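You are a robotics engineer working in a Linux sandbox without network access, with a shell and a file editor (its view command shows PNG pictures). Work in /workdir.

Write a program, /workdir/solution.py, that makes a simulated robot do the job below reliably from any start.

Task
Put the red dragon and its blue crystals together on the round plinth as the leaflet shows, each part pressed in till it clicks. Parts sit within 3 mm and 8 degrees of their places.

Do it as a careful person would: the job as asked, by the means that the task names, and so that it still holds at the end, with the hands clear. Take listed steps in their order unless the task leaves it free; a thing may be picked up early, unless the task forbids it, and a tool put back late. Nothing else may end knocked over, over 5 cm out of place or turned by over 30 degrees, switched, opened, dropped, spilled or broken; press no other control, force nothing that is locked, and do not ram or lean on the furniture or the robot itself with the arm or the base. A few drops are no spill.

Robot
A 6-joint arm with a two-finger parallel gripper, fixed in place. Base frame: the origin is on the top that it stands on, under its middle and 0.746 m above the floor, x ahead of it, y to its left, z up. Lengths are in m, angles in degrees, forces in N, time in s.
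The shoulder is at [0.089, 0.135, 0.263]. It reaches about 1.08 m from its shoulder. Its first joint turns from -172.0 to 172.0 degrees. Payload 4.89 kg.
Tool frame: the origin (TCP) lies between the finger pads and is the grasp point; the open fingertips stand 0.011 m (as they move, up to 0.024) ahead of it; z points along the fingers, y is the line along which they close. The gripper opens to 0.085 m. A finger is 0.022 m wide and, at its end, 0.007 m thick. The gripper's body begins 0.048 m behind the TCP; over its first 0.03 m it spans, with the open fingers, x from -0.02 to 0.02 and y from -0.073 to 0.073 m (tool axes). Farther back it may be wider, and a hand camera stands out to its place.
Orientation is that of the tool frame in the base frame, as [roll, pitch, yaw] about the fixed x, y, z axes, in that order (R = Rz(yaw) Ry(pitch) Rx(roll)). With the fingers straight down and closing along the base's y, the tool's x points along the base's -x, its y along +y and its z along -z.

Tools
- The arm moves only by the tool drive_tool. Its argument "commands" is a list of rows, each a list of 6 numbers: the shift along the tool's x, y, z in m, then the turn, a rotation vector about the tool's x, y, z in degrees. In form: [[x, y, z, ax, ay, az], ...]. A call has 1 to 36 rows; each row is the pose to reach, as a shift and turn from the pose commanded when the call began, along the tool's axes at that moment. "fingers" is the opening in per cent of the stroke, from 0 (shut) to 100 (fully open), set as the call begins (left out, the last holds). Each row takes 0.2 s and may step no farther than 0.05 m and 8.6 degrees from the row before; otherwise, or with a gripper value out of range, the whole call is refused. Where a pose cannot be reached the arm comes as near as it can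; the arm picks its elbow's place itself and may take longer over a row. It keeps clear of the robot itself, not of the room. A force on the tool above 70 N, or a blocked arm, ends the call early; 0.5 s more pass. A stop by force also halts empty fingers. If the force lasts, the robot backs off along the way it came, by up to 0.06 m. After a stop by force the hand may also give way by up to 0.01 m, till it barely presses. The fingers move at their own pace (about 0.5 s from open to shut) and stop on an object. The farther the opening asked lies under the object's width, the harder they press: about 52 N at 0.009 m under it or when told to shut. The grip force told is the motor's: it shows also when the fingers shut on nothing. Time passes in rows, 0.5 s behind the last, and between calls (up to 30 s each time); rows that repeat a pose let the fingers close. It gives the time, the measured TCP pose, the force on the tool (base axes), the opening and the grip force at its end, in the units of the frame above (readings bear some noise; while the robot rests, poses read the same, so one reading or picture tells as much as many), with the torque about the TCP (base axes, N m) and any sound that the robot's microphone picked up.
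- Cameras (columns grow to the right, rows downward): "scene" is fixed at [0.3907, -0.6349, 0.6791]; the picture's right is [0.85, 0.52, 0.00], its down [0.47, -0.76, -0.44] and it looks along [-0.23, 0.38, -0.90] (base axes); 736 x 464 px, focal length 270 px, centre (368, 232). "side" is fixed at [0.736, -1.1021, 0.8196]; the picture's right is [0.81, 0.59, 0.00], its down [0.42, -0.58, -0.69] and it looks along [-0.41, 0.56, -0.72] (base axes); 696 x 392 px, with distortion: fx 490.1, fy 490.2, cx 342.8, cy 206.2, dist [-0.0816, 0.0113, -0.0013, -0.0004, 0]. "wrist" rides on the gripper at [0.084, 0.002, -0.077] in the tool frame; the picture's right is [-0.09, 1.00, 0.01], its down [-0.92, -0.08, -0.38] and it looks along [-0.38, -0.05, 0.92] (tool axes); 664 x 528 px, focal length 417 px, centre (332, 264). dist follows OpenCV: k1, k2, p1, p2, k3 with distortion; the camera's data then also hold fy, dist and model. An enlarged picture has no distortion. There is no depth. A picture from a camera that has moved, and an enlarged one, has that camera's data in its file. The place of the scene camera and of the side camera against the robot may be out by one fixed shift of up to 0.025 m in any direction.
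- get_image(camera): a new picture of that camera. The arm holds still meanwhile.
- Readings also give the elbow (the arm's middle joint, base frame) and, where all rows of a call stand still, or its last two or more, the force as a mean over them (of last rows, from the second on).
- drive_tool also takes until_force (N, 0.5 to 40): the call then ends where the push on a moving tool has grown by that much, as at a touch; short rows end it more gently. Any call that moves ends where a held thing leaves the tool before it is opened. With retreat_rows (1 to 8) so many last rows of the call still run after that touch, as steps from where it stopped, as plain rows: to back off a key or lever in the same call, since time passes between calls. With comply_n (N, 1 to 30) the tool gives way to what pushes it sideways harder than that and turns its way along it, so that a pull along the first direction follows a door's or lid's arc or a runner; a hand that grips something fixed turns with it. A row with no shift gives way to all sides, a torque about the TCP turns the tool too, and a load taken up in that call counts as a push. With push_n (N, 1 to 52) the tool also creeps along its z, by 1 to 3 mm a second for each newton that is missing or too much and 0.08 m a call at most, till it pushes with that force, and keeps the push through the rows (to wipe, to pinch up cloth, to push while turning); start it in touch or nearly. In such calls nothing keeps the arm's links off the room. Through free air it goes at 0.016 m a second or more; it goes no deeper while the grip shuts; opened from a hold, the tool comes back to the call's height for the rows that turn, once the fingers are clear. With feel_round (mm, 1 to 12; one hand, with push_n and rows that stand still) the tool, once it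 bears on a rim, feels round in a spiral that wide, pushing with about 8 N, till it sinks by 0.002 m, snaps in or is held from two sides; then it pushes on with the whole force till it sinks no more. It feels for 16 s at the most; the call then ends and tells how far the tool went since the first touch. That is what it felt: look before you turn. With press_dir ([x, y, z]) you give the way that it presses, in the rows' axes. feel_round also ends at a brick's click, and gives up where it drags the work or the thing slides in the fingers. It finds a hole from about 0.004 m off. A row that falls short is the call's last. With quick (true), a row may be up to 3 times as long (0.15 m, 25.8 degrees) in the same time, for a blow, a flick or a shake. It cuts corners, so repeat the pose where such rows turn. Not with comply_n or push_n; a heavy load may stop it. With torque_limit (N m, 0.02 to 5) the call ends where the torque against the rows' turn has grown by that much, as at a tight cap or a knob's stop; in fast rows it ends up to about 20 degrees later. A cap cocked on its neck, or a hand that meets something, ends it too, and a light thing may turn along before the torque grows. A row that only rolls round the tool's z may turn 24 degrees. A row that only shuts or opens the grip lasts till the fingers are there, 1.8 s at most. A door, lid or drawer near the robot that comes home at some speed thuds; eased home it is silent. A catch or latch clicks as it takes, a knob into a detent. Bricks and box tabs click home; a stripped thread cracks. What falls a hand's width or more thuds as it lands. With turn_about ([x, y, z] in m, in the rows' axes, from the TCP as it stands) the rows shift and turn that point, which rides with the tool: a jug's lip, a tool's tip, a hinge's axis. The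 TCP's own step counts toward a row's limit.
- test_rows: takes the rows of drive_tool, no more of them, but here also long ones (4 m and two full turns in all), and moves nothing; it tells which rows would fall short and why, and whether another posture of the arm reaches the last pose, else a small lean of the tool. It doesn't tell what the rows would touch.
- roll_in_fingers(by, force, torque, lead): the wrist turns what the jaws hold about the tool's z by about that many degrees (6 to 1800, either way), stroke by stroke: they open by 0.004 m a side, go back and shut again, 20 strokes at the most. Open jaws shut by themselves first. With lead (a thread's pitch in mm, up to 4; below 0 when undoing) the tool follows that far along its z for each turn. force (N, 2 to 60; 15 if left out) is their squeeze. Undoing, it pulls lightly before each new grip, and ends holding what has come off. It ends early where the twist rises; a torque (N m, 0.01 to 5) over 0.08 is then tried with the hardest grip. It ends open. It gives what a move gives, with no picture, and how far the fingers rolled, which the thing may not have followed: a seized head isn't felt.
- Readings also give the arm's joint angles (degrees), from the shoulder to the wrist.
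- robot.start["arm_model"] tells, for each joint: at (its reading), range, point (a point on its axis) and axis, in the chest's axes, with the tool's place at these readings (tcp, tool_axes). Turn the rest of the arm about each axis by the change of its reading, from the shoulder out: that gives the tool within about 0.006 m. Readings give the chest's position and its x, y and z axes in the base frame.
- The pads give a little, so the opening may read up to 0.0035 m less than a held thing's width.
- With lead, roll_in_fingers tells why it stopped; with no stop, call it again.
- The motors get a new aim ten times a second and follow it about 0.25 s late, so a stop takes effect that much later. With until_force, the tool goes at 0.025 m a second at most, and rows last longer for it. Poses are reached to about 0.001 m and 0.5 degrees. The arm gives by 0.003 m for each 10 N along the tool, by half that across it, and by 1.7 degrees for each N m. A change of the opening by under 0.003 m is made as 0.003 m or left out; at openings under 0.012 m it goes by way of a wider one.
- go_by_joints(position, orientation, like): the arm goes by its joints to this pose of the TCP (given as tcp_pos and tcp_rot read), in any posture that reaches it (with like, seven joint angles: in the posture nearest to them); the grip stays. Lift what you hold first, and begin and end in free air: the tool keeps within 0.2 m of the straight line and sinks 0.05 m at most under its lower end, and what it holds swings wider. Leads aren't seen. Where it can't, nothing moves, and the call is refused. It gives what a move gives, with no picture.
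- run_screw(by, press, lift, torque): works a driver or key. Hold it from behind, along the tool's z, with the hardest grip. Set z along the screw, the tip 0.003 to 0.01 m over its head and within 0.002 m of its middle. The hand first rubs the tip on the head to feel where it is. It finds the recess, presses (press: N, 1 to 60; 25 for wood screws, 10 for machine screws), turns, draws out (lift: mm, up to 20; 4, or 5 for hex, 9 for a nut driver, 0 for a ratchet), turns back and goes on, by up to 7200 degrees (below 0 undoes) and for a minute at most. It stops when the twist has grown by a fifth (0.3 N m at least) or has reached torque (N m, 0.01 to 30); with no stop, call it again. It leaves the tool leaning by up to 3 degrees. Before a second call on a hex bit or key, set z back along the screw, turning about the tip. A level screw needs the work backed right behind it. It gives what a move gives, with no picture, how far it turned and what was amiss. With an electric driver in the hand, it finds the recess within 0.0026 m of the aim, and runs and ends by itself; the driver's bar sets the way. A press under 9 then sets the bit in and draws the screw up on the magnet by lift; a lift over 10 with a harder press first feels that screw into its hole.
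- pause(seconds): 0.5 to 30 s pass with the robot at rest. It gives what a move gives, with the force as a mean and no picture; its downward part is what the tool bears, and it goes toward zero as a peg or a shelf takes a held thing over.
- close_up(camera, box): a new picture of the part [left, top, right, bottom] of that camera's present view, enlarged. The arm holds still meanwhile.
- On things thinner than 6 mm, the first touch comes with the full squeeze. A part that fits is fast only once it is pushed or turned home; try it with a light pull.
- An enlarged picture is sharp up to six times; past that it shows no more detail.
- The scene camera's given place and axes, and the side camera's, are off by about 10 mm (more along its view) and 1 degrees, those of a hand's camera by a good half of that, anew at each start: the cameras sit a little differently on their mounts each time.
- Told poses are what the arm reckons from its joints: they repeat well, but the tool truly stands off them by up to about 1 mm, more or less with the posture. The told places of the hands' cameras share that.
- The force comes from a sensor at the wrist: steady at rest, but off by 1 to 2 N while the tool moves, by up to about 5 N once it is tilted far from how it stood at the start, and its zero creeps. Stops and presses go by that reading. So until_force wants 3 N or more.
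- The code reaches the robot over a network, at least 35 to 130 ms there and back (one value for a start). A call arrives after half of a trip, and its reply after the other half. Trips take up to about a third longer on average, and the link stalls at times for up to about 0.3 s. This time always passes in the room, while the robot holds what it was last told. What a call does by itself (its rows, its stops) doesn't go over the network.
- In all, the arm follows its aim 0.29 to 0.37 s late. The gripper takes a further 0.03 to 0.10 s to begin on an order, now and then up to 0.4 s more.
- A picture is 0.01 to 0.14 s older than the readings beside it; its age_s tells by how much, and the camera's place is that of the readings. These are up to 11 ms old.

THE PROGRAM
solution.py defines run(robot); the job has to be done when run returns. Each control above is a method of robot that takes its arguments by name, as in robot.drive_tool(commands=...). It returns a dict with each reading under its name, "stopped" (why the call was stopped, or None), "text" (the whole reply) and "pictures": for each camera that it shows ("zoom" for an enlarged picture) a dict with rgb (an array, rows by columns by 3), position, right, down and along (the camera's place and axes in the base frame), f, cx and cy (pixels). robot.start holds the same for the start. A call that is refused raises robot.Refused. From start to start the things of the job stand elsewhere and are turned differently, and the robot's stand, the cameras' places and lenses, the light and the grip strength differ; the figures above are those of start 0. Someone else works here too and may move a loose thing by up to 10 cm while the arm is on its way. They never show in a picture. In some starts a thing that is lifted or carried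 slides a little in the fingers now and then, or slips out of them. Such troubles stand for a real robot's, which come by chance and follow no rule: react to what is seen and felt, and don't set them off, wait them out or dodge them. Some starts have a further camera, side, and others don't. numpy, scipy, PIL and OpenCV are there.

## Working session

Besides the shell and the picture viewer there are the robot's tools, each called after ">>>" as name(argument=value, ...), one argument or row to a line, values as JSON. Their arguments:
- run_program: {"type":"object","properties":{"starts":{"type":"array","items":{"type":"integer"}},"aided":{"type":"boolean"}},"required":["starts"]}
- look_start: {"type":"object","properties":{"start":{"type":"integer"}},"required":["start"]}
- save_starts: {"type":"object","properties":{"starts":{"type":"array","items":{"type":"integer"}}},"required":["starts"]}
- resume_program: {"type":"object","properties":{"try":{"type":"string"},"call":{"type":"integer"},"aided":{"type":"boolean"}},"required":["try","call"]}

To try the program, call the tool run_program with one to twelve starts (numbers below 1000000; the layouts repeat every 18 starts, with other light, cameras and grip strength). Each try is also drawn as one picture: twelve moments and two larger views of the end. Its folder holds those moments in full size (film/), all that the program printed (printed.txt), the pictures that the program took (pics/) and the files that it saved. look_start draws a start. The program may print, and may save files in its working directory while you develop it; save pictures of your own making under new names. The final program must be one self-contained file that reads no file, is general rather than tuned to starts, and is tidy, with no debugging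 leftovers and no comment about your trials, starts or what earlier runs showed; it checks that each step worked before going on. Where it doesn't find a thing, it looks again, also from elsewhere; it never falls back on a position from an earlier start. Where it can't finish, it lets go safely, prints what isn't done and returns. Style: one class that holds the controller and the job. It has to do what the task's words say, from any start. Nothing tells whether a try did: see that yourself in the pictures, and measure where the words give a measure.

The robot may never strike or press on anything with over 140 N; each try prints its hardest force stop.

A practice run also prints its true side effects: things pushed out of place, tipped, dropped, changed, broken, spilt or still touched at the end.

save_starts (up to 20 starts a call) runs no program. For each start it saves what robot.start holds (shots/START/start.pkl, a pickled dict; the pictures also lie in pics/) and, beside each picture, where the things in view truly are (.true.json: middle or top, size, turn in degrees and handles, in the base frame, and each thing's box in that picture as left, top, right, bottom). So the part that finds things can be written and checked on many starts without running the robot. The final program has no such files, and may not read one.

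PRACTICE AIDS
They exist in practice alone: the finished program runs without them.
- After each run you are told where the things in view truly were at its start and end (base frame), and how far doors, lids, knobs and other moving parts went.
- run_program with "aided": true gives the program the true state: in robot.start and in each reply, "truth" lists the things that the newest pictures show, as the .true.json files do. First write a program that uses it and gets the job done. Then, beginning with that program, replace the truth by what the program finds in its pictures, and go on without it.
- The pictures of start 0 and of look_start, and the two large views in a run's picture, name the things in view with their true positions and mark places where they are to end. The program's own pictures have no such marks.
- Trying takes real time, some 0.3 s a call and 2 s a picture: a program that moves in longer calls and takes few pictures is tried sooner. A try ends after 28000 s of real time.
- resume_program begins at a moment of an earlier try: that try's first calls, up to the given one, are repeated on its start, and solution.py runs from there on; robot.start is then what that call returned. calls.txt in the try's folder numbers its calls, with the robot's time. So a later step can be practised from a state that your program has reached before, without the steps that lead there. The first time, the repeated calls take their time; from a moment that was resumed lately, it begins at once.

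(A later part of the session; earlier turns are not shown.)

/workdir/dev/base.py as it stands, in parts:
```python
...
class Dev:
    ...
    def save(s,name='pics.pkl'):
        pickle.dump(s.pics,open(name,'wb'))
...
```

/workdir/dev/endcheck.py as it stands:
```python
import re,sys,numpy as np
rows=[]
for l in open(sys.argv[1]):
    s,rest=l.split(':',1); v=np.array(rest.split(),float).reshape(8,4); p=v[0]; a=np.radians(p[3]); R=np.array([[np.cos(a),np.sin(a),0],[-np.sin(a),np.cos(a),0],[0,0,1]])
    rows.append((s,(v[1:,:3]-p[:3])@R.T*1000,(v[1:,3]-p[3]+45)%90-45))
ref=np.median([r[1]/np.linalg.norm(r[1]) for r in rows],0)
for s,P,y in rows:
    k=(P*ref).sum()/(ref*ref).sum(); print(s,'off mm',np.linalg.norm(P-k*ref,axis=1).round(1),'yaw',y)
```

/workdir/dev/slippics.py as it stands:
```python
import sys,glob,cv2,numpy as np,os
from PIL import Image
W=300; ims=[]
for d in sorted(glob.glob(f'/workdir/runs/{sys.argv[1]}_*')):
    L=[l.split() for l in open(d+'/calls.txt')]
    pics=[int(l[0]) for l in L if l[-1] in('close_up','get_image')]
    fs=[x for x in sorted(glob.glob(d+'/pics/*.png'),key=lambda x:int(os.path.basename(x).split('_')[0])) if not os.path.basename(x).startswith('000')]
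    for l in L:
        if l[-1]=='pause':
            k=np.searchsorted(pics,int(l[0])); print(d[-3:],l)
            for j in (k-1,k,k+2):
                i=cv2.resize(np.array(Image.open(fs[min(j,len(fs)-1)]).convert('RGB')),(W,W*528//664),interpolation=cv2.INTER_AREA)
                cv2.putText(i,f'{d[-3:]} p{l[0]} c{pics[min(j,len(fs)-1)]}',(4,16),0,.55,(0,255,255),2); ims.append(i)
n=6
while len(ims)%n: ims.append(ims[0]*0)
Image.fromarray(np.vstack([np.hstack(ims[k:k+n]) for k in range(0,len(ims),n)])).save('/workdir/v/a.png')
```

View /workdir/v/a.png

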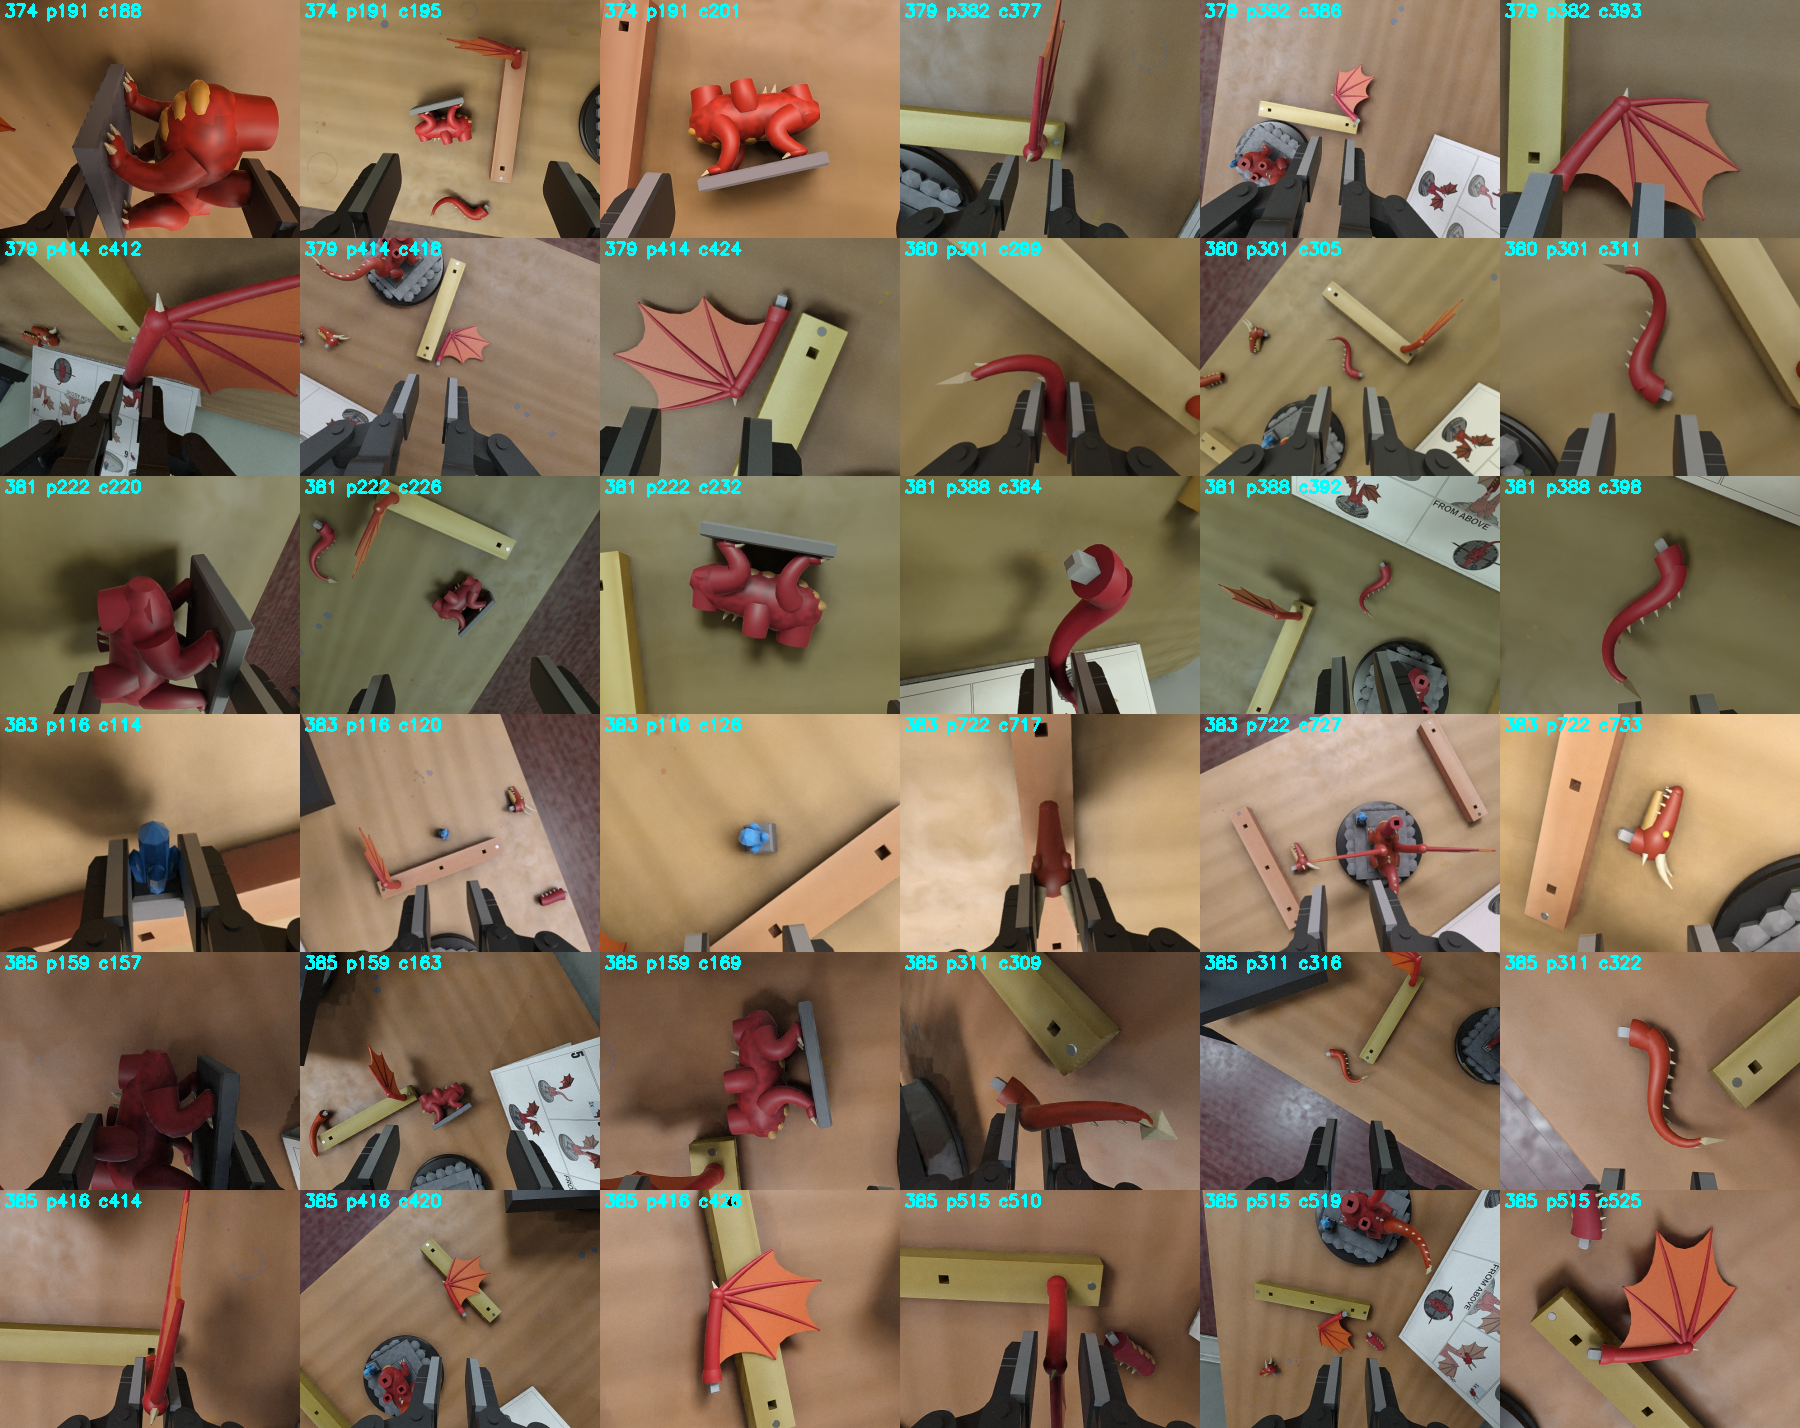

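>>> run_program(
  starts=[386,387,388,389,390,391,404,405,406,407,408,409],
)

```text
start 386: the program ran to its end; ended at 1067 s after 771 calls; force stops 0; side effects: none; picture: runs/074_start386/film.png
truly, at the start (base frame, m): dragon plinth middle [0.05, -0.568, 0.006], turned 0.0 degrees; crystal cluster middle [0.087, -0.407, 0.002], turned -106.0 degrees; dragon body middle [0.312, -0.941, 0.018], turned 151.0 degrees; dragon tail middle [0.291, -0.608, 0.014], turned 30.0 degrees; dragon wing middle [0.086, -0.786, 0.063], turned 92.0 degrees; dragon wing middle [0.068, -0.298, 0.063], turned 92.0 degrees; dragon neck middle [0.28, -0.269, 0.002], turned -105.0 degrees; dragon head middle [0.014, -0.404, 0.002], turned 56.0 degrees; leaflet middle [-0.19, -0.567, 0.129], turned 97.0 degrees
truly, at the end (base frame, m): dragon plinth middle [0.05, -0.568, 0.006], turned 0.0 degrees; crystal cluster middle [0.088, -0.62, 0.038], turned 0.0 degrees; dragon body middle [0.05, -0.558, 0.051], turned 0.0 degrees; dragon tail middle [0.065, -0.492, 0.108], turned 1.0 degrees; dragon wing middle [-0.017, -0.559, 0.133], turned 0.0 degrees; dragon wing middle [0.117, -0.559, 0.133], turned 0.0 degrees; dragon neck middle [0.05, -0.594, 0.108], turned 1.0 degrees; dragon head middle [0.05, -0.613, 0.151], turned 0.0 degrees; leaflet middle [-0.19, -0.567, 0.129], turned 97.0 degrees
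The dragon and its crystals are in their places.

start 387: the program ran to its end; ended at 971 s after 670 calls; force stops 0; side effects: none; picture: runs/074_start387/film.png
truly, at the start (base frame, m): dragon plinth middle [0.205, -0.533, 0.009], turned 166.0 degrees; crystal cluster middle [0.263, -0.28, 0.005], turned 91.0 degrees; dragon body middle [0.276, -0.877, 0.021], turned 97.0 degrees; dragon tail middle [0.371, -0.533, 0.008], turned -127.0 degrees; dragon wing middle [0.152, -0.784, 0.066], turned 94.0 degrees; dragon wing middle [0.12, -0.297, 0.066], turned 94.0 degrees; dragon neck middle [0.063, -0.527, 0.005], turned -74.0 degrees; dragon head middle [0.421, -0.61, 0.005], turned 107.0 degrees; leaflet middle [-0.115, -0.592, 0.127], turned 89.0 degrees
truly, at the end (base frame, m): dragon plinth middle [0.205, -0.534, 0.009], turned 166.0 degrees; crystal cluster middle [0.181, -0.473, 0.041], turned -15.0 degrees; dragon body middle [0.203, -0.542, 0.054], turned 166.0 degrees; dragon tail middle [0.171, -0.603, 0.111], turned 165.0 degrees; dragon wing middle [0.268, -0.559, 0.136], turned 165.0 degrees; dragon wing middle [0.138, -0.525, 0.136], turned 166.0 degrees; dragon neck middle [0.212, -0.508, 0.111], turned 166.0 degrees; dragon head middle [0.217, -0.489, 0.155], turned 164.0 degrees
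The dragon and its crystals are in their places.

start 388: the program ran to its end; ended at 1037 s after 696 calls; force stops 0; side effects: none; picture: runs/074_start388/film.png
truly, at the start (base frame, m): dragon plinth middle [0.292, -0.556, 0.007], turned 13.0 degrees; crystal cluster middle [0.12, -0.464, 0.004], turned -43.0 degrees; dragon body middle [0.231, -0.843, 0.019], turned -16.0 degrees; dragon tail middle [0.061, -0.751, 0.015], turned -96.0 degrees; dragon wing middle [0.121, -0.819, 0.061], turned 87.0 degrees; dragon wing middle [0.148, -0.338, 0.061], turned 87.0 degrees; dragon neck middle [0.122, -0.654, 0.003], turned 164.0 degrees; dragon head middle [0.405, -0.756, 0.003], turned 16.0 degrees
truly, at the end (base frame, m): dragon plinth middle [0.29, -0.558, 0.007], turned 12.0 degrees; crystal cluster middle [0.335, -0.599, 0.038], turned -168.0 degrees; dragon body middle [0.288, -0.549, 0.05], turned 12.0 degrees; dragon tail middle [0.29, -0.485, 0.103], turned 12.0 degrees; dragon wing middle [0.226, -0.563, 0.127], turned 12.0 degrees; dragon wing middle [0.351, -0.537, 0.127], turned 12.0 degrees; dragon neck middle [0.295, -0.582, 0.103], turned 12.0 degrees; dragon head middle [0.299, -0.6, 0.145], turned 12.0 degrees; leaflet middle [-0.15, -0.561, 0.134], turned 89.0 degrees
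The dragon and its crystals are in their places.

start 389: the program ran to its end; ended at 1048 s after 776 calls; force stops 0; side effects: none; picture: runs/074_start389/film.png
truly, at the start (base frame, m): dragon plinth middle [0.043, 0.568, 0.004], turned 51.0 degrees; crystal cluster middle [-0.036, 0.286, 0.001], turned -141.0 degrees; dragon body middle [0.087, 0.898, 0.015], turned 176.0 degrees; dragon tail middle [0.047, 0.8, 0.003], turned -26.0 degrees; dragon wing middle [0.194, 0.832, 0.056], turned -91.0 degrees; dragon wing middle [0.189, 0.354, 0.056], turned -91.0 degrees; dragon neck middle [0.132, 0.348, 0.001], turned 48.0 degrees; dragon head middle [0.265, 0.439, 0.001], turned 153.0 degrees; leaflet middle [0.447, 0.559, 0.133], turned -95.0 degrees
truly, at the end (base frame, m): dragon plinth middle [0.043, 0.568, 0.004], turned 51.0 degrees; crystal cluster middle [0.102, 0.566, 0.034], turned 51.0 degrees; dragon body middle [0.037, 0.573, 0.045], turned 51.0 degrees; dragon tail middle [-0.002, 0.622, 0.096], turned 52.0 degrees; dragon wing middle [-0.001, 0.525, 0.119], turned 51.0 degrees; dragon wing middle [0.075, 0.621, 0.119], turned 52.0 degrees; dragon neck middle [0.062, 0.553, 0.096], turned 52.0 degrees; dragon head middle [0.075, 0.542, 0.136], turned 52.0 degrees; leaflet middle [0.447, 0.559, 0.133], turned -95.0 degrees
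The dragon and its crystals are in their places.

start 390: the program ran to its end; ended at 1273 s after 841 calls; force stops 0; side effects: none; picture: runs/074_start390/film.png
truly, at the start (base frame, m): dragon plinth middle [0.299, -0.49, 0.012], turned -100.0 degrees; crystal cluster middle [0.383, -0.18, 0.008], turned 17.0 degrees; dragon body middle [0.391, -0.836, 0.024], turned -5.0 degrees; dragon tail middle [0.419, -0.7, 0.011], turned 163.0 degrees; dragon wing middle [0.216, -0.765, 0.067], turned 93.0 degrees; dragon wing middle [0.187, -0.281, 0.067], turned 93.0 degrees; dragon neck middle [0.417, -0.222, 0.008], turned -37.0 degrees; dragon head middle [0.421, -0.383, 0.008], turned -131.0 degrees; leaflet middle [-0.001, -0.513, 0.126], turned 108.0 degrees
truly, at the end (base frame, m): dragon plinth middle [0.299, -0.489, 0.012], turned -100.0 degrees; crystal cluster middle [0.242, -0.517, 0.043], turned -12.0 degrees; dragon body middle [0.308, -0.491, 0.056], turned -100.0 degrees; dragon tail middle [0.368, -0.518, 0.111], turned -101.0 degrees; dragon wing middle [0.319, -0.426, 0.136], turned -100.0 degrees; dragon wing middle [0.295, -0.556, 0.136], turned -101.0 degrees; dragon neck middle [0.273, -0.485, 0.111], turned -101.0 degrees; dragon head middle [0.255, -0.481, 0.154], turned -101.0 degrees; leaflet middle [-0.001, -0.513, 0.126], turned 108.0 degrees
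The dragon and its crystals are in their places.

start 391: the program ran to its end; ended at 1259 s after 841 calls; force stops 0; side effects: none; picture: runs/074_start391/film.png
truly, at the start (base frame, m): dragon plinth middle [0.237, -0.605, 0.012], turned 166.0 degrees; crystal cluster middle [0.045, -0.373, 0.008], turned 120.0 degrees; dragon body middle [0.034, -0.814, 0.024], turned -161.0 degrees; dragon tail middle [0.162, -0.91, 0.019], turned 53.0 degrees; dragon wing middle [0.115, -0.844, 0.068], turned 91.0 degrees; dragon wing middle [0.107, -0.356, 0.068], turned 91.0 degrees; dragon neck middle [0.052, -0.633, 0.008], turned -123.0 degrees; dragon head middle [0.266, -0.446, 0.007], turned -151.0 degrees
truly, at the end (base frame, m): dragon plinth middle [0.237, -0.605, 0.012], turned 166.0 degrees; crystal cluster middle [0.212, -0.545, 0.044], turned -103.0 degrees; dragon body middle [0.235, -0.614, 0.056], turned 166.0 degrees; dragon tail middle [0.203, -0.674, 0.113], turned 166.0 degrees; dragon wing middle [0.3, -0.631, 0.138], turned 165.0 degrees; dragon wing middle [0.17, -0.596, 0.138], turned 165.0 degrees; dragon neck middle [0.244, -0.579, 0.113], turned 166.0 degrees; dragon head middle [0.248, -0.561, 0.157], turned 165.0 degrees; leaflet middle [-0.137, -0.736, 0.133], turned 90.0 degrees
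The dragon and its crystals are in their places.

start 404: the program ran to its end; ended at 1104 s after 763 calls; force stops 0; side effects: none; picture: runs/074_start404/film.png
truly, at the start (base frame, m): dragon plinth middle [0.05, -0.568, 0.006], turned 0.0 degrees; crystal cluster middle [0.087, -0.407, 0.002], turned -106.0 degrees; dragon body middle [0.312, -0.941, 0.018], turned 151.0 degrees; dragon tail middle [0.291, -0.608, 0.014], turned 30.0 degrees; dragon wing middle [0.086, -0.786, 0.063], turned 92.0 degrees; dragon wing middle [0.068, -0.298, 0.063], turned 92.0 degrees; dragon neck middle [0.28, -0.269, 0.002], turned -105.0 degrees; dragon head middle [0.014, -0.404, 0.002], turned 56.0 degrees; leaflet middle [-0.19, -0.567, 0.129], turned 97.0 degrees
truly, at the end (base frame, m): dragon plinth middle [0.05, -0.568, 0.006], turned 0.0 degrees; crystal cluster middle [0.088, -0.62, 0.038], turned 0.0 degrees; dragon body middle [0.05, -0.558, 0.051], turned 0.0 degrees; dragon tail middle [0.066, -0.492, 0.108], turned 0.0 degrees; dragon wing middle [-0.017, -0.558, 0.133], turned -1.0 degrees; dragon wing middle [0.117, -0.559, 0.133], turned 0.0 degrees; dragon neck middle [0.05, -0.594, 0.108], turned 1.0 degrees; dragon head middle [0.05, -0.613, 0.151], turned 0.0 degrees; leaflet middle [-0.19, -0.567, 0.129], turned 97.0 degrees
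The dragon and its crystals are in their places.

start 405: the program ran to its end; ended at 1006 s after 695 calls; force stops 0; side effects: none; picture: runs/074_start405/film.png
truly, at the start (base frame, m): dragon plinth middle [0.205, -0.533, 0.009], turned 166.0 degrees; crystal cluster middle [0.263, -0.28, 0.005], turned 91.0 degrees; dragon body middle [0.276, -0.877, 0.021], turned 97.0 degrees; dragon tail middle [0.371, -0.533, 0.008], turned -127.0 degrees; dragon wing middle [0.152, -0.784, 0.066], turned 94.0 degrees; dragon wing middle [0.12, -0.297, 0.066], turned 94.0 degrees; dragon neck middle [0.063, -0.527, 0.005], turned -74.0 degrees; dragon head middle [0.421, -0.61, 0.005], turned 107.0 degrees
truly, at the end (base frame, m): dragon plinth middle [0.205, -0.533, 0.009], turned 166.0 degrees; crystal cluster middle [0.18, -0.473, 0.041], turned -14.0 degrees; dragon body middle [0.203, -0.542, 0.054], turned 166.0 degrees; dragon tail middle [0.171, -0.603, 0.111], turned 166.0 degrees; dragon wing middle [0.268, -0.558, 0.136], turned 166.0 degrees; dragon wing middle [0.137, -0.525, 0.136], turned 165.0 degrees; dragon neck middle [0.211, -0.508, 0.111], turned 166.0 degrees; dragon head middle [0.216, -0.489, 0.155], turned 164.0 degrees
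The dragon and its crystals are in their places.

start 406: the program ran to its end; ended at 1045 s after 692 calls; force stops 0; side effects: none; picture: runs/074_start406/film.png
truly, at the start (base frame, m): dragon plinth middle [0.292, -0.556, 0.007], turned 13.0 degrees; crystal cluster middle [0.12, -0.464, 0.004], turned -43.0 degrees; dragon body middle [0.231, -0.843, 0.019], turned -16.0 degrees; dragon tail middle [0.061, -0.751, 0.015], turned -96.0 degrees; dragon wing middle [0.121, -0.819, 0.061], turned 87.0 degrees; dragon wing middle [0.148, -0.338, 0.061], turned 87.0 degrees; dragon neck middle [0.122, -0.654, 0.003], turned 164.0 degrees; dragon head middle [0.405, -0.756, 0.003], turned 16.0 degrees
truly, at the end (base frame, m): dragon plinth middle [0.291, -0.557, 0.007], turned 12.0 degrees; crystal cluster middle [0.336, -0.598, 0.038], turned -168.0 degrees; dragon body middle [0.289, -0.549, 0.05], turned 12.0 degrees; dragon tail middle [0.291, -0.484, 0.103], turned 12.0 degrees; dragon wing middle [0.227, -0.563, 0.127], turned 12.0 degrees; dragon wing middle [0.351, -0.537, 0.127], turned 12.0 degrees; dragon neck middle [0.296, -0.582, 0.103], turned 12.0 degrees; dragon head middle [0.299, -0.599, 0.144], turned 12.0 degrees
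The dragon and its crystals are in their places.

start 407: the program ran to its end; ended at 1045 s after 701 calls; force stops 0; side effects: none; picture: runs/074_start407/film.png
truly, at the start (base frame, m): dragon plinth middle [0.043, 0.568, 0.004], turned 51.0 degrees; crystal cluster middle [-0.036, 0.286, 0.001], turned -141.0 degrees; dragon body middle [0.087, 0.898, 0.015], turned 176.0 degrees; dragon tail middle [0.047, 0.8, 0.003], turned -26.0 degrees; dragon wing middle [0.194, 0.832, 0.056], turned -91.0 degrees; dragon wing middle [0.189, 0.354, 0.056], turned -91.0 degrees; dragon neck middle [0.132, 0.348, 0.001], turned 48.0 degrees; dragon head middle [0.265, 0.439, 0.001], turned 153.0 degrees
truly, at the end (base frame, m): dragon plinth middle [0.043, 0.567, 0.004], turned 52.0 degrees; crystal cluster middle [0.102, 0.565, 0.034], turned 51.0 degrees; dragon body middle [0.036, 0.572, 0.045], turned 51.0 degrees; dragon tail middle [-0.001, 0.621, 0.096], turned 51.0 degrees; dragon wing middle [-0.001, 0.524, 0.119], turned 51.0 degrees; dragon wing middle [0.075, 0.619, 0.119], turned 51.0 degrees; dragon neck middle [0.062, 0.552, 0.096], turned 51.0 degrees; dragon head middle [0.075, 0.541, 0.136], turned 52.0 degrees; leaflet middle [0.447, 0.559, 0.133], turned -95.0 degrees
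The dragon and its crystals are in their places.

start 408: the program ran to its end; ended at 1103 s after 745 calls; force stops 0; side effects: none; picture: runs/074_start408/film.png
truly, at the start (base frame, m): dragon plinth middle [0.299, -0.49, 0.012], turned -100.0 degrees; crystal cluster middle [0.383, -0.18, 0.008], turned 17.0 degrees; dragon body middle [0.391, -0.836, 0.024], turned -5.0 degrees; dragon tail middle [0.419, -0.7, 0.011], turned 163.0 degrees; dragon wing middle [0.216, -0.765, 0.067], turned 93.0 degrees; dragon wing middle [0.187, -0.281, 0.067], turned 93.0 degrees; dragon neck middle [0.417, -0.222, 0.008], turned -37.0 degrees; dragon head middle [0.421, -0.383, 0.008], turned -131.0 degrees; leaflet middle [-0.001, -0.513, 0.126], turned 108.0 degrees
truly, at the end (base frame, m): dragon plinth middle [0.299, -0.489, 0.012], turned -101.0 degrees; crystal cluster middle [0.241, -0.516, 0.043], turned -11.0 degrees; dragon body middle [0.307, -0.491, 0.056], turned -101.0 degrees; dragon tail middle [0.368, -0.519, 0.111], turned -101.0 degrees; dragon wing middle [0.32, -0.426, 0.136], turned -101.0 degrees; dragon wing middle [0.294, -0.555, 0.136], turned -101.0 degrees; dragon neck middle [0.273, -0.484, 0.111], turned -101.0 degrees; dragon head middle [0.255, -0.481, 0.154], turned -101.0 degrees; leaflet middle [-0.001, -0.513, 0.126], turned 108.0 degrees
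The dragon and its crystals are in their places.

start 409: the program ran to its end; ended at 1374 s after 898 calls; force stops 0; side effects: none; picture: runs/074_start409/film.png
truly, at the start (base frame, m): dragon plinth middle [0.237, -0.605, 0.012], turned 166.0 degrees; crystal cluster middle [0.045, -0.373, 0.008], turned 121.0 degrees; dragon body middle [0.035, -0.814, 0.024], turned -161.0 degrees; dragon tail middle [0.162, -0.91, 0.019], turned 53.0 degrees; dragon wing middle [0.115, -0.844, 0.068], turned 91.0 degrees; dragon wing middle [0.107, -0.356, 0.068], turned 91.0 degrees; dragon neck middle [0.052, -0.633, 0.008], turned -123.0 degrees; dragon head middle [0.266, -0.446, 0.007], turned -151.0 degrees; leaflet middle [-0.137, -0.736, 0.133], turned 90.0 degrees
truly, at the end (base frame, m): dragon plinth middle [0.238, -0.604, 0.012], turned 165.0 degrees; crystal cluster middle [0.215, -0.544, 0.044], turned -105.0 degrees; dragon body middle [0.236, -0.613, 0.056], turned 165.0 degrees; dragon tail middle [0.203, -0.674, 0.113], turned 166.0 degrees; dragon wing middle [0.301, -0.629, 0.138], turned 166.0 degrees; dragon wing middle [0.171, -0.595, 0.138], turned 165.0 degrees; dragon neck middle [0.245, -0.579, 0.113], turned 165.0 degrees; dragon head middle [0.25, -0.56, 0.157], turned 165.0 degrees
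The dragon and its crystals are in their places.
```

```bash
cd /workdir && cp dev/end073.txt dev/end074.txt && cat >> dev/end074.txt <<'E'
386: .05 -.568 .006 0 .088 -.62 .038 0 .05 -.558 .051 0 .065 -.492 .108 1 -.017 -.559 .133 0 .117 -.559 .133 0 .05 -.594 .108 1 .05 -.613 .151 0
387: .205 -.534 .009 166 .181 -.473 .041 -15 .203 -.542 .054 166 .171 -.603 .111 165 .268 -.559 .136 165 .138 -.525 .136 166 .212 -.508 .111 166 .217 -.489 .155 164
388: .29 -.558 .007 12 .335 -.599 .038 -168 .288 -.549 .05 12 .29 -.485 .103 12 .226 -.563 .127 12 .351 -.537 .127 12 .295 -.582 .103 12 .299 -.6 .145 12
389: .043 .568 .004 51 .102 .566 .034 51 .037 .573 .045 51 -.002 .622 .096 52 -.001 .525 .119 51 .075 .621 .119 52 .062 .553 .096 52 .075 .542 .136 52
390: .299 -.489 .012 -100 .242 -.517 .043 -12 .308 -.491 .056 -100 .368 -.518 .111 -101 .319 -.426 .136 -100 .295 -.556 .136 -101 .273 -.485 .111 -101 .255 -.481 .154 -101
391: .237 -.605 .012 166 .212 -.545 .044 -103 .235 -.614 .056 166 .203 -.674 .113 166 .3 -.631 .138 165 .17 -.596 .138 165 .244 -.579 .113 166 .248 -.561 .157 165
404: .05 -.568 .006 0 .088 -.62 .038 0 .05 -.558 .051 0 .066 -.492 .108 0 -.017 -.558 .133 -1 .117 -.559 .133 0 .05 -.594 .108 1 .05 -.613 .151 0
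405: .205 -.533 .009 166 .18 -.473 .041 -14 .203 -.542 .054 166 .171 -.603 .111 166 .268 -.558 .136 166 .137 -.525 .136 165 .211 -.508 .111 166 .216 -.489 .155 164
406: .291 -.557 .007 12 .336 -.598 .038 -168 .289 -.549 .05 12 .291 -.484 .103 12 .227 -.563 .127 12 .351 -.537 .127 12 .296 -.582 .103 12 .299 -.599 .144 12
407: .043 .567 .004 52 .102 .565 .034 51 .036 .572 .045 51 -.001 .621 .096 51 -.001 .524 .119 51 .075 .619 .119 51 .062 .552 .096 51 .075 .541 .136 52
408: .299 -.489 .012 -101 .241 -.516 .043 -11 .307 -.491 .056 -101 .368 -.519 .111 -101 .32 -.426 .136 -101 .294 -.555 .136 -101 .273 -.484 .111 -101 .255 -.481 .154 -101
409: .238 -.604 .012 165 .215 -.544 .044 -105 .236 -.613 .056 165 .203 -.674 .113 166 .301 -.629 .138 166 .171 -.595 .138 165 .245 -.579 .113 165 .25 -.56 .157 165
E
python3 dev/endcheck.py dev/end074.txt | tail -12; python3 dev/slippics.py 074; cmp solution.py dev/built_v13.py && cmp solution.py runs/074_start409/solution.py && echo same
python3 - <<'E'
import glob,numpy as np,cv2
from PIL import Image
ims=[]
for d in sorted(glob.glob('/workdir/runs/07[34]_*')):
    i=cv2.resize(np.array(Image.open(d+'/film.png').convert('RGB'))[600:,708:1211],(314,250),interpolation=cv2.INTER_AREA); cv2.putText(i,d[-3:],(4,20),0,.7,(0,255,255),2); ims.append(i)
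Image.fromarray(np.vstack([np.hstack(ims[k:k+6]) for k in range(0,24,6)])).save('/workdir/v/b.png')
E
```

```text
386 off mm [0.5 0.9 1.2 0.5 0.6 0.9 0.8] yaw [0. 0. 1. 0. 0. 1. 0.]
387 off mm [1.  0.9 0.6 0.3 1.3 0.6 1.2] yaw [-1.  0. -1. -1.  0.  0. -2.]
388 off mm [1.  0.7 0.1 0.1 0.5 0.8 0.2] yaw [0. 0. 0. 0. 0. 0. 0.]
389 off mm [1.2 0.5 1.  1.  0.6 0.3 0.2] yaw [0. 0. 1. 0. 1. 1. 1.]
390 off mm [0.3 0.5 1.2 0.3 1.2 0.6 0.4] yaw [-2.  0. -1.  0. -1. -1. -1.]
391 off mm [0.6 0.9 0.3 1.2 1.2 0.6 0. ] yaw [ 1.  0.  0. -1. -1.  0. -1.]
404 off mm [0.5 0.9 0.7 1.2 0.6 0.9 0.8] yaw [ 0.  0.  0. -1.  0.  1.  0.]
405 off mm [0.5 0.3 0.5 0.3 0.4 1.1 0.3] yaw [ 0.  0.  0.  0. -1.  0. -2.]
406 off mm [1.  0.7 0.2 1.1 1.4 0.4 1.1] yaw [0. 0. 0. 0. 0. 0. 0.]
407 off mm [1.  0.5 1.1 0.2 1.1 0.1 0.8] yaw [-1. -1. -1. -1. -1. -1.  0.]
408 off mm [0.7 0.8 0.7 0.3 0.8 0.4 0.7] yaw [0. 0. 0. 0. 0. 0. 0.]
409 off mm [0.5 0.9 1.5 1.1 0.2 0.7 0.3] yaw [0. 0. 1. 1. 0. 0. 0.]
389 ['209', '314.1', 's', 'pause']
409 ['475', '745.0', 's', 'pause']
same
```

View /workdir/v/b.png

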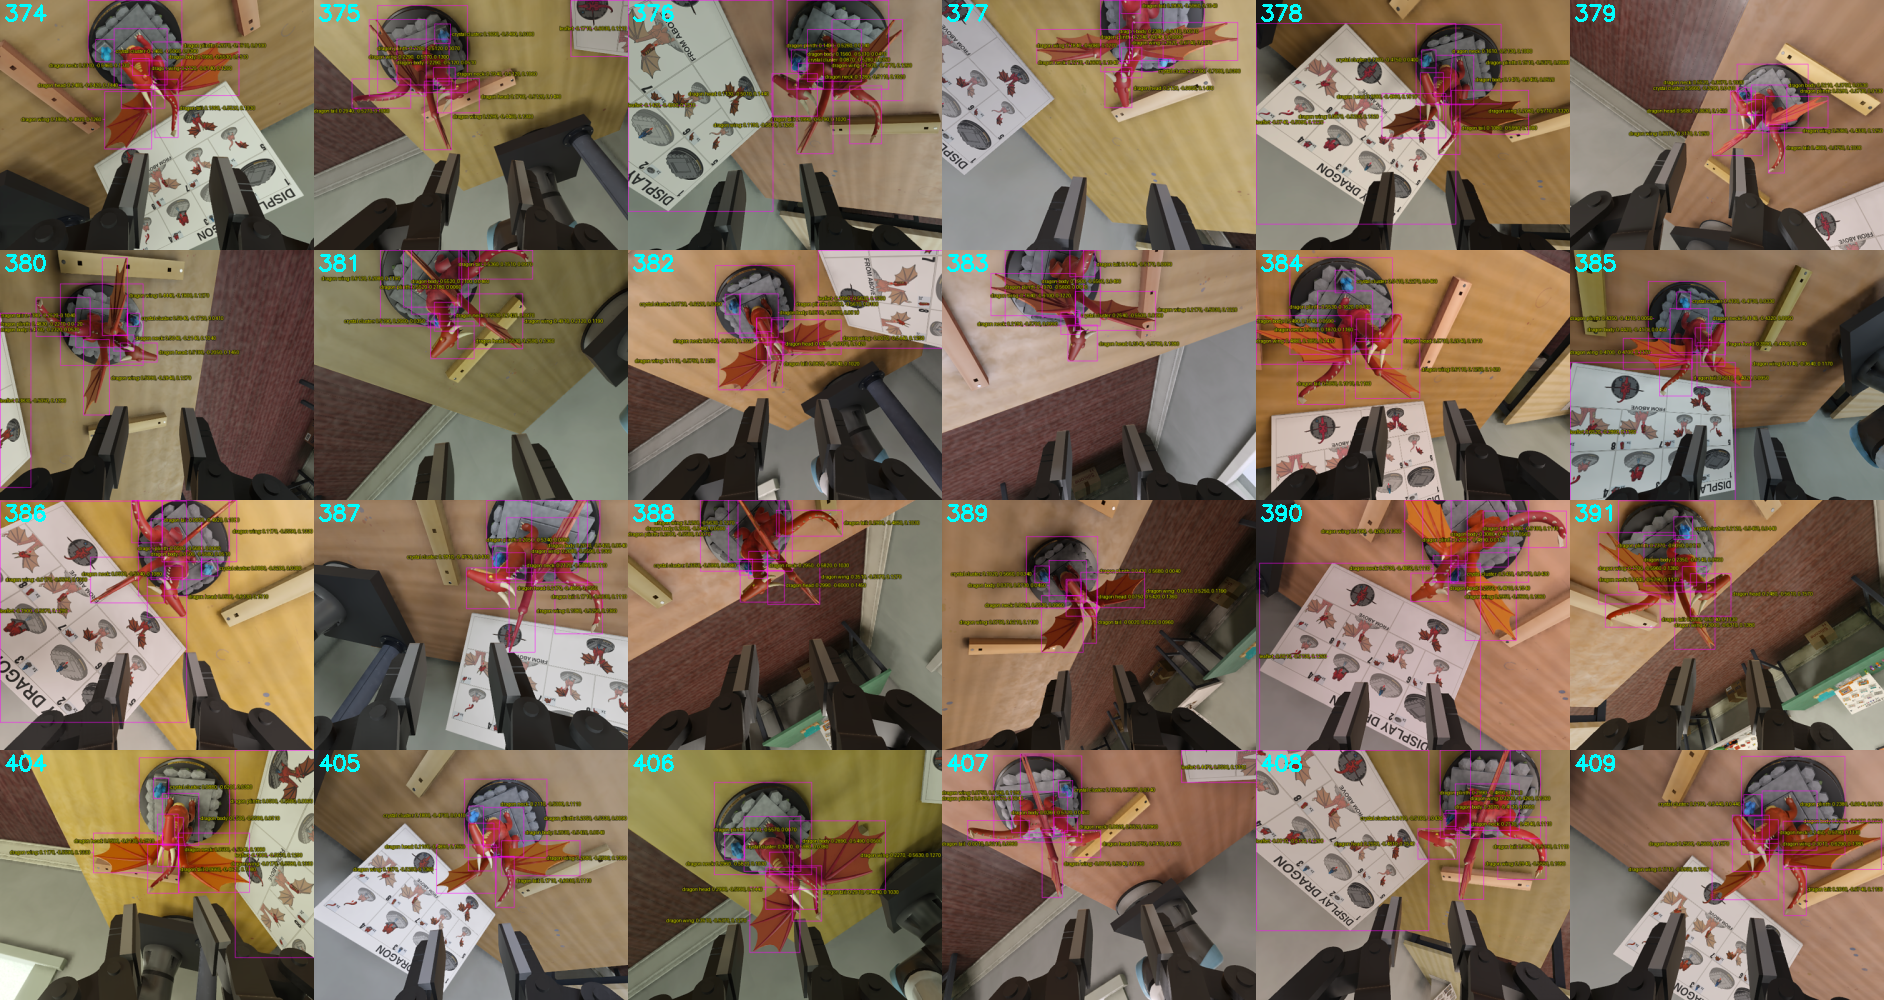

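View /workdir/v/a.png

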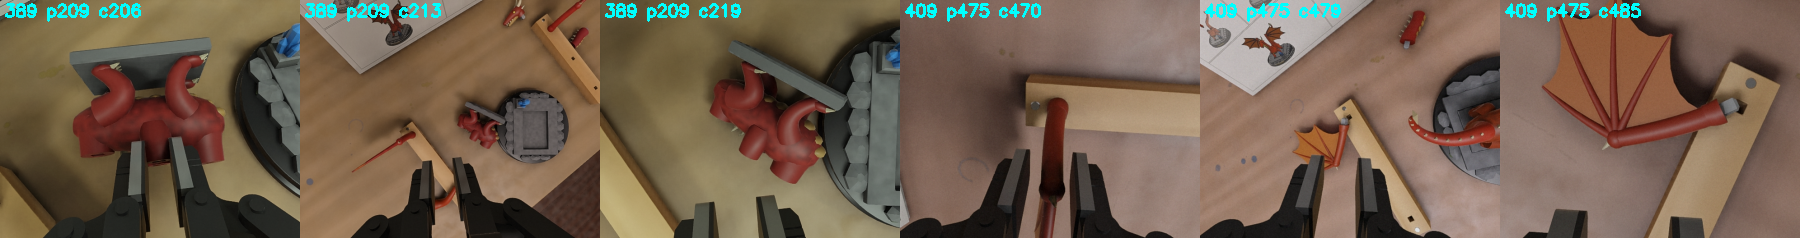

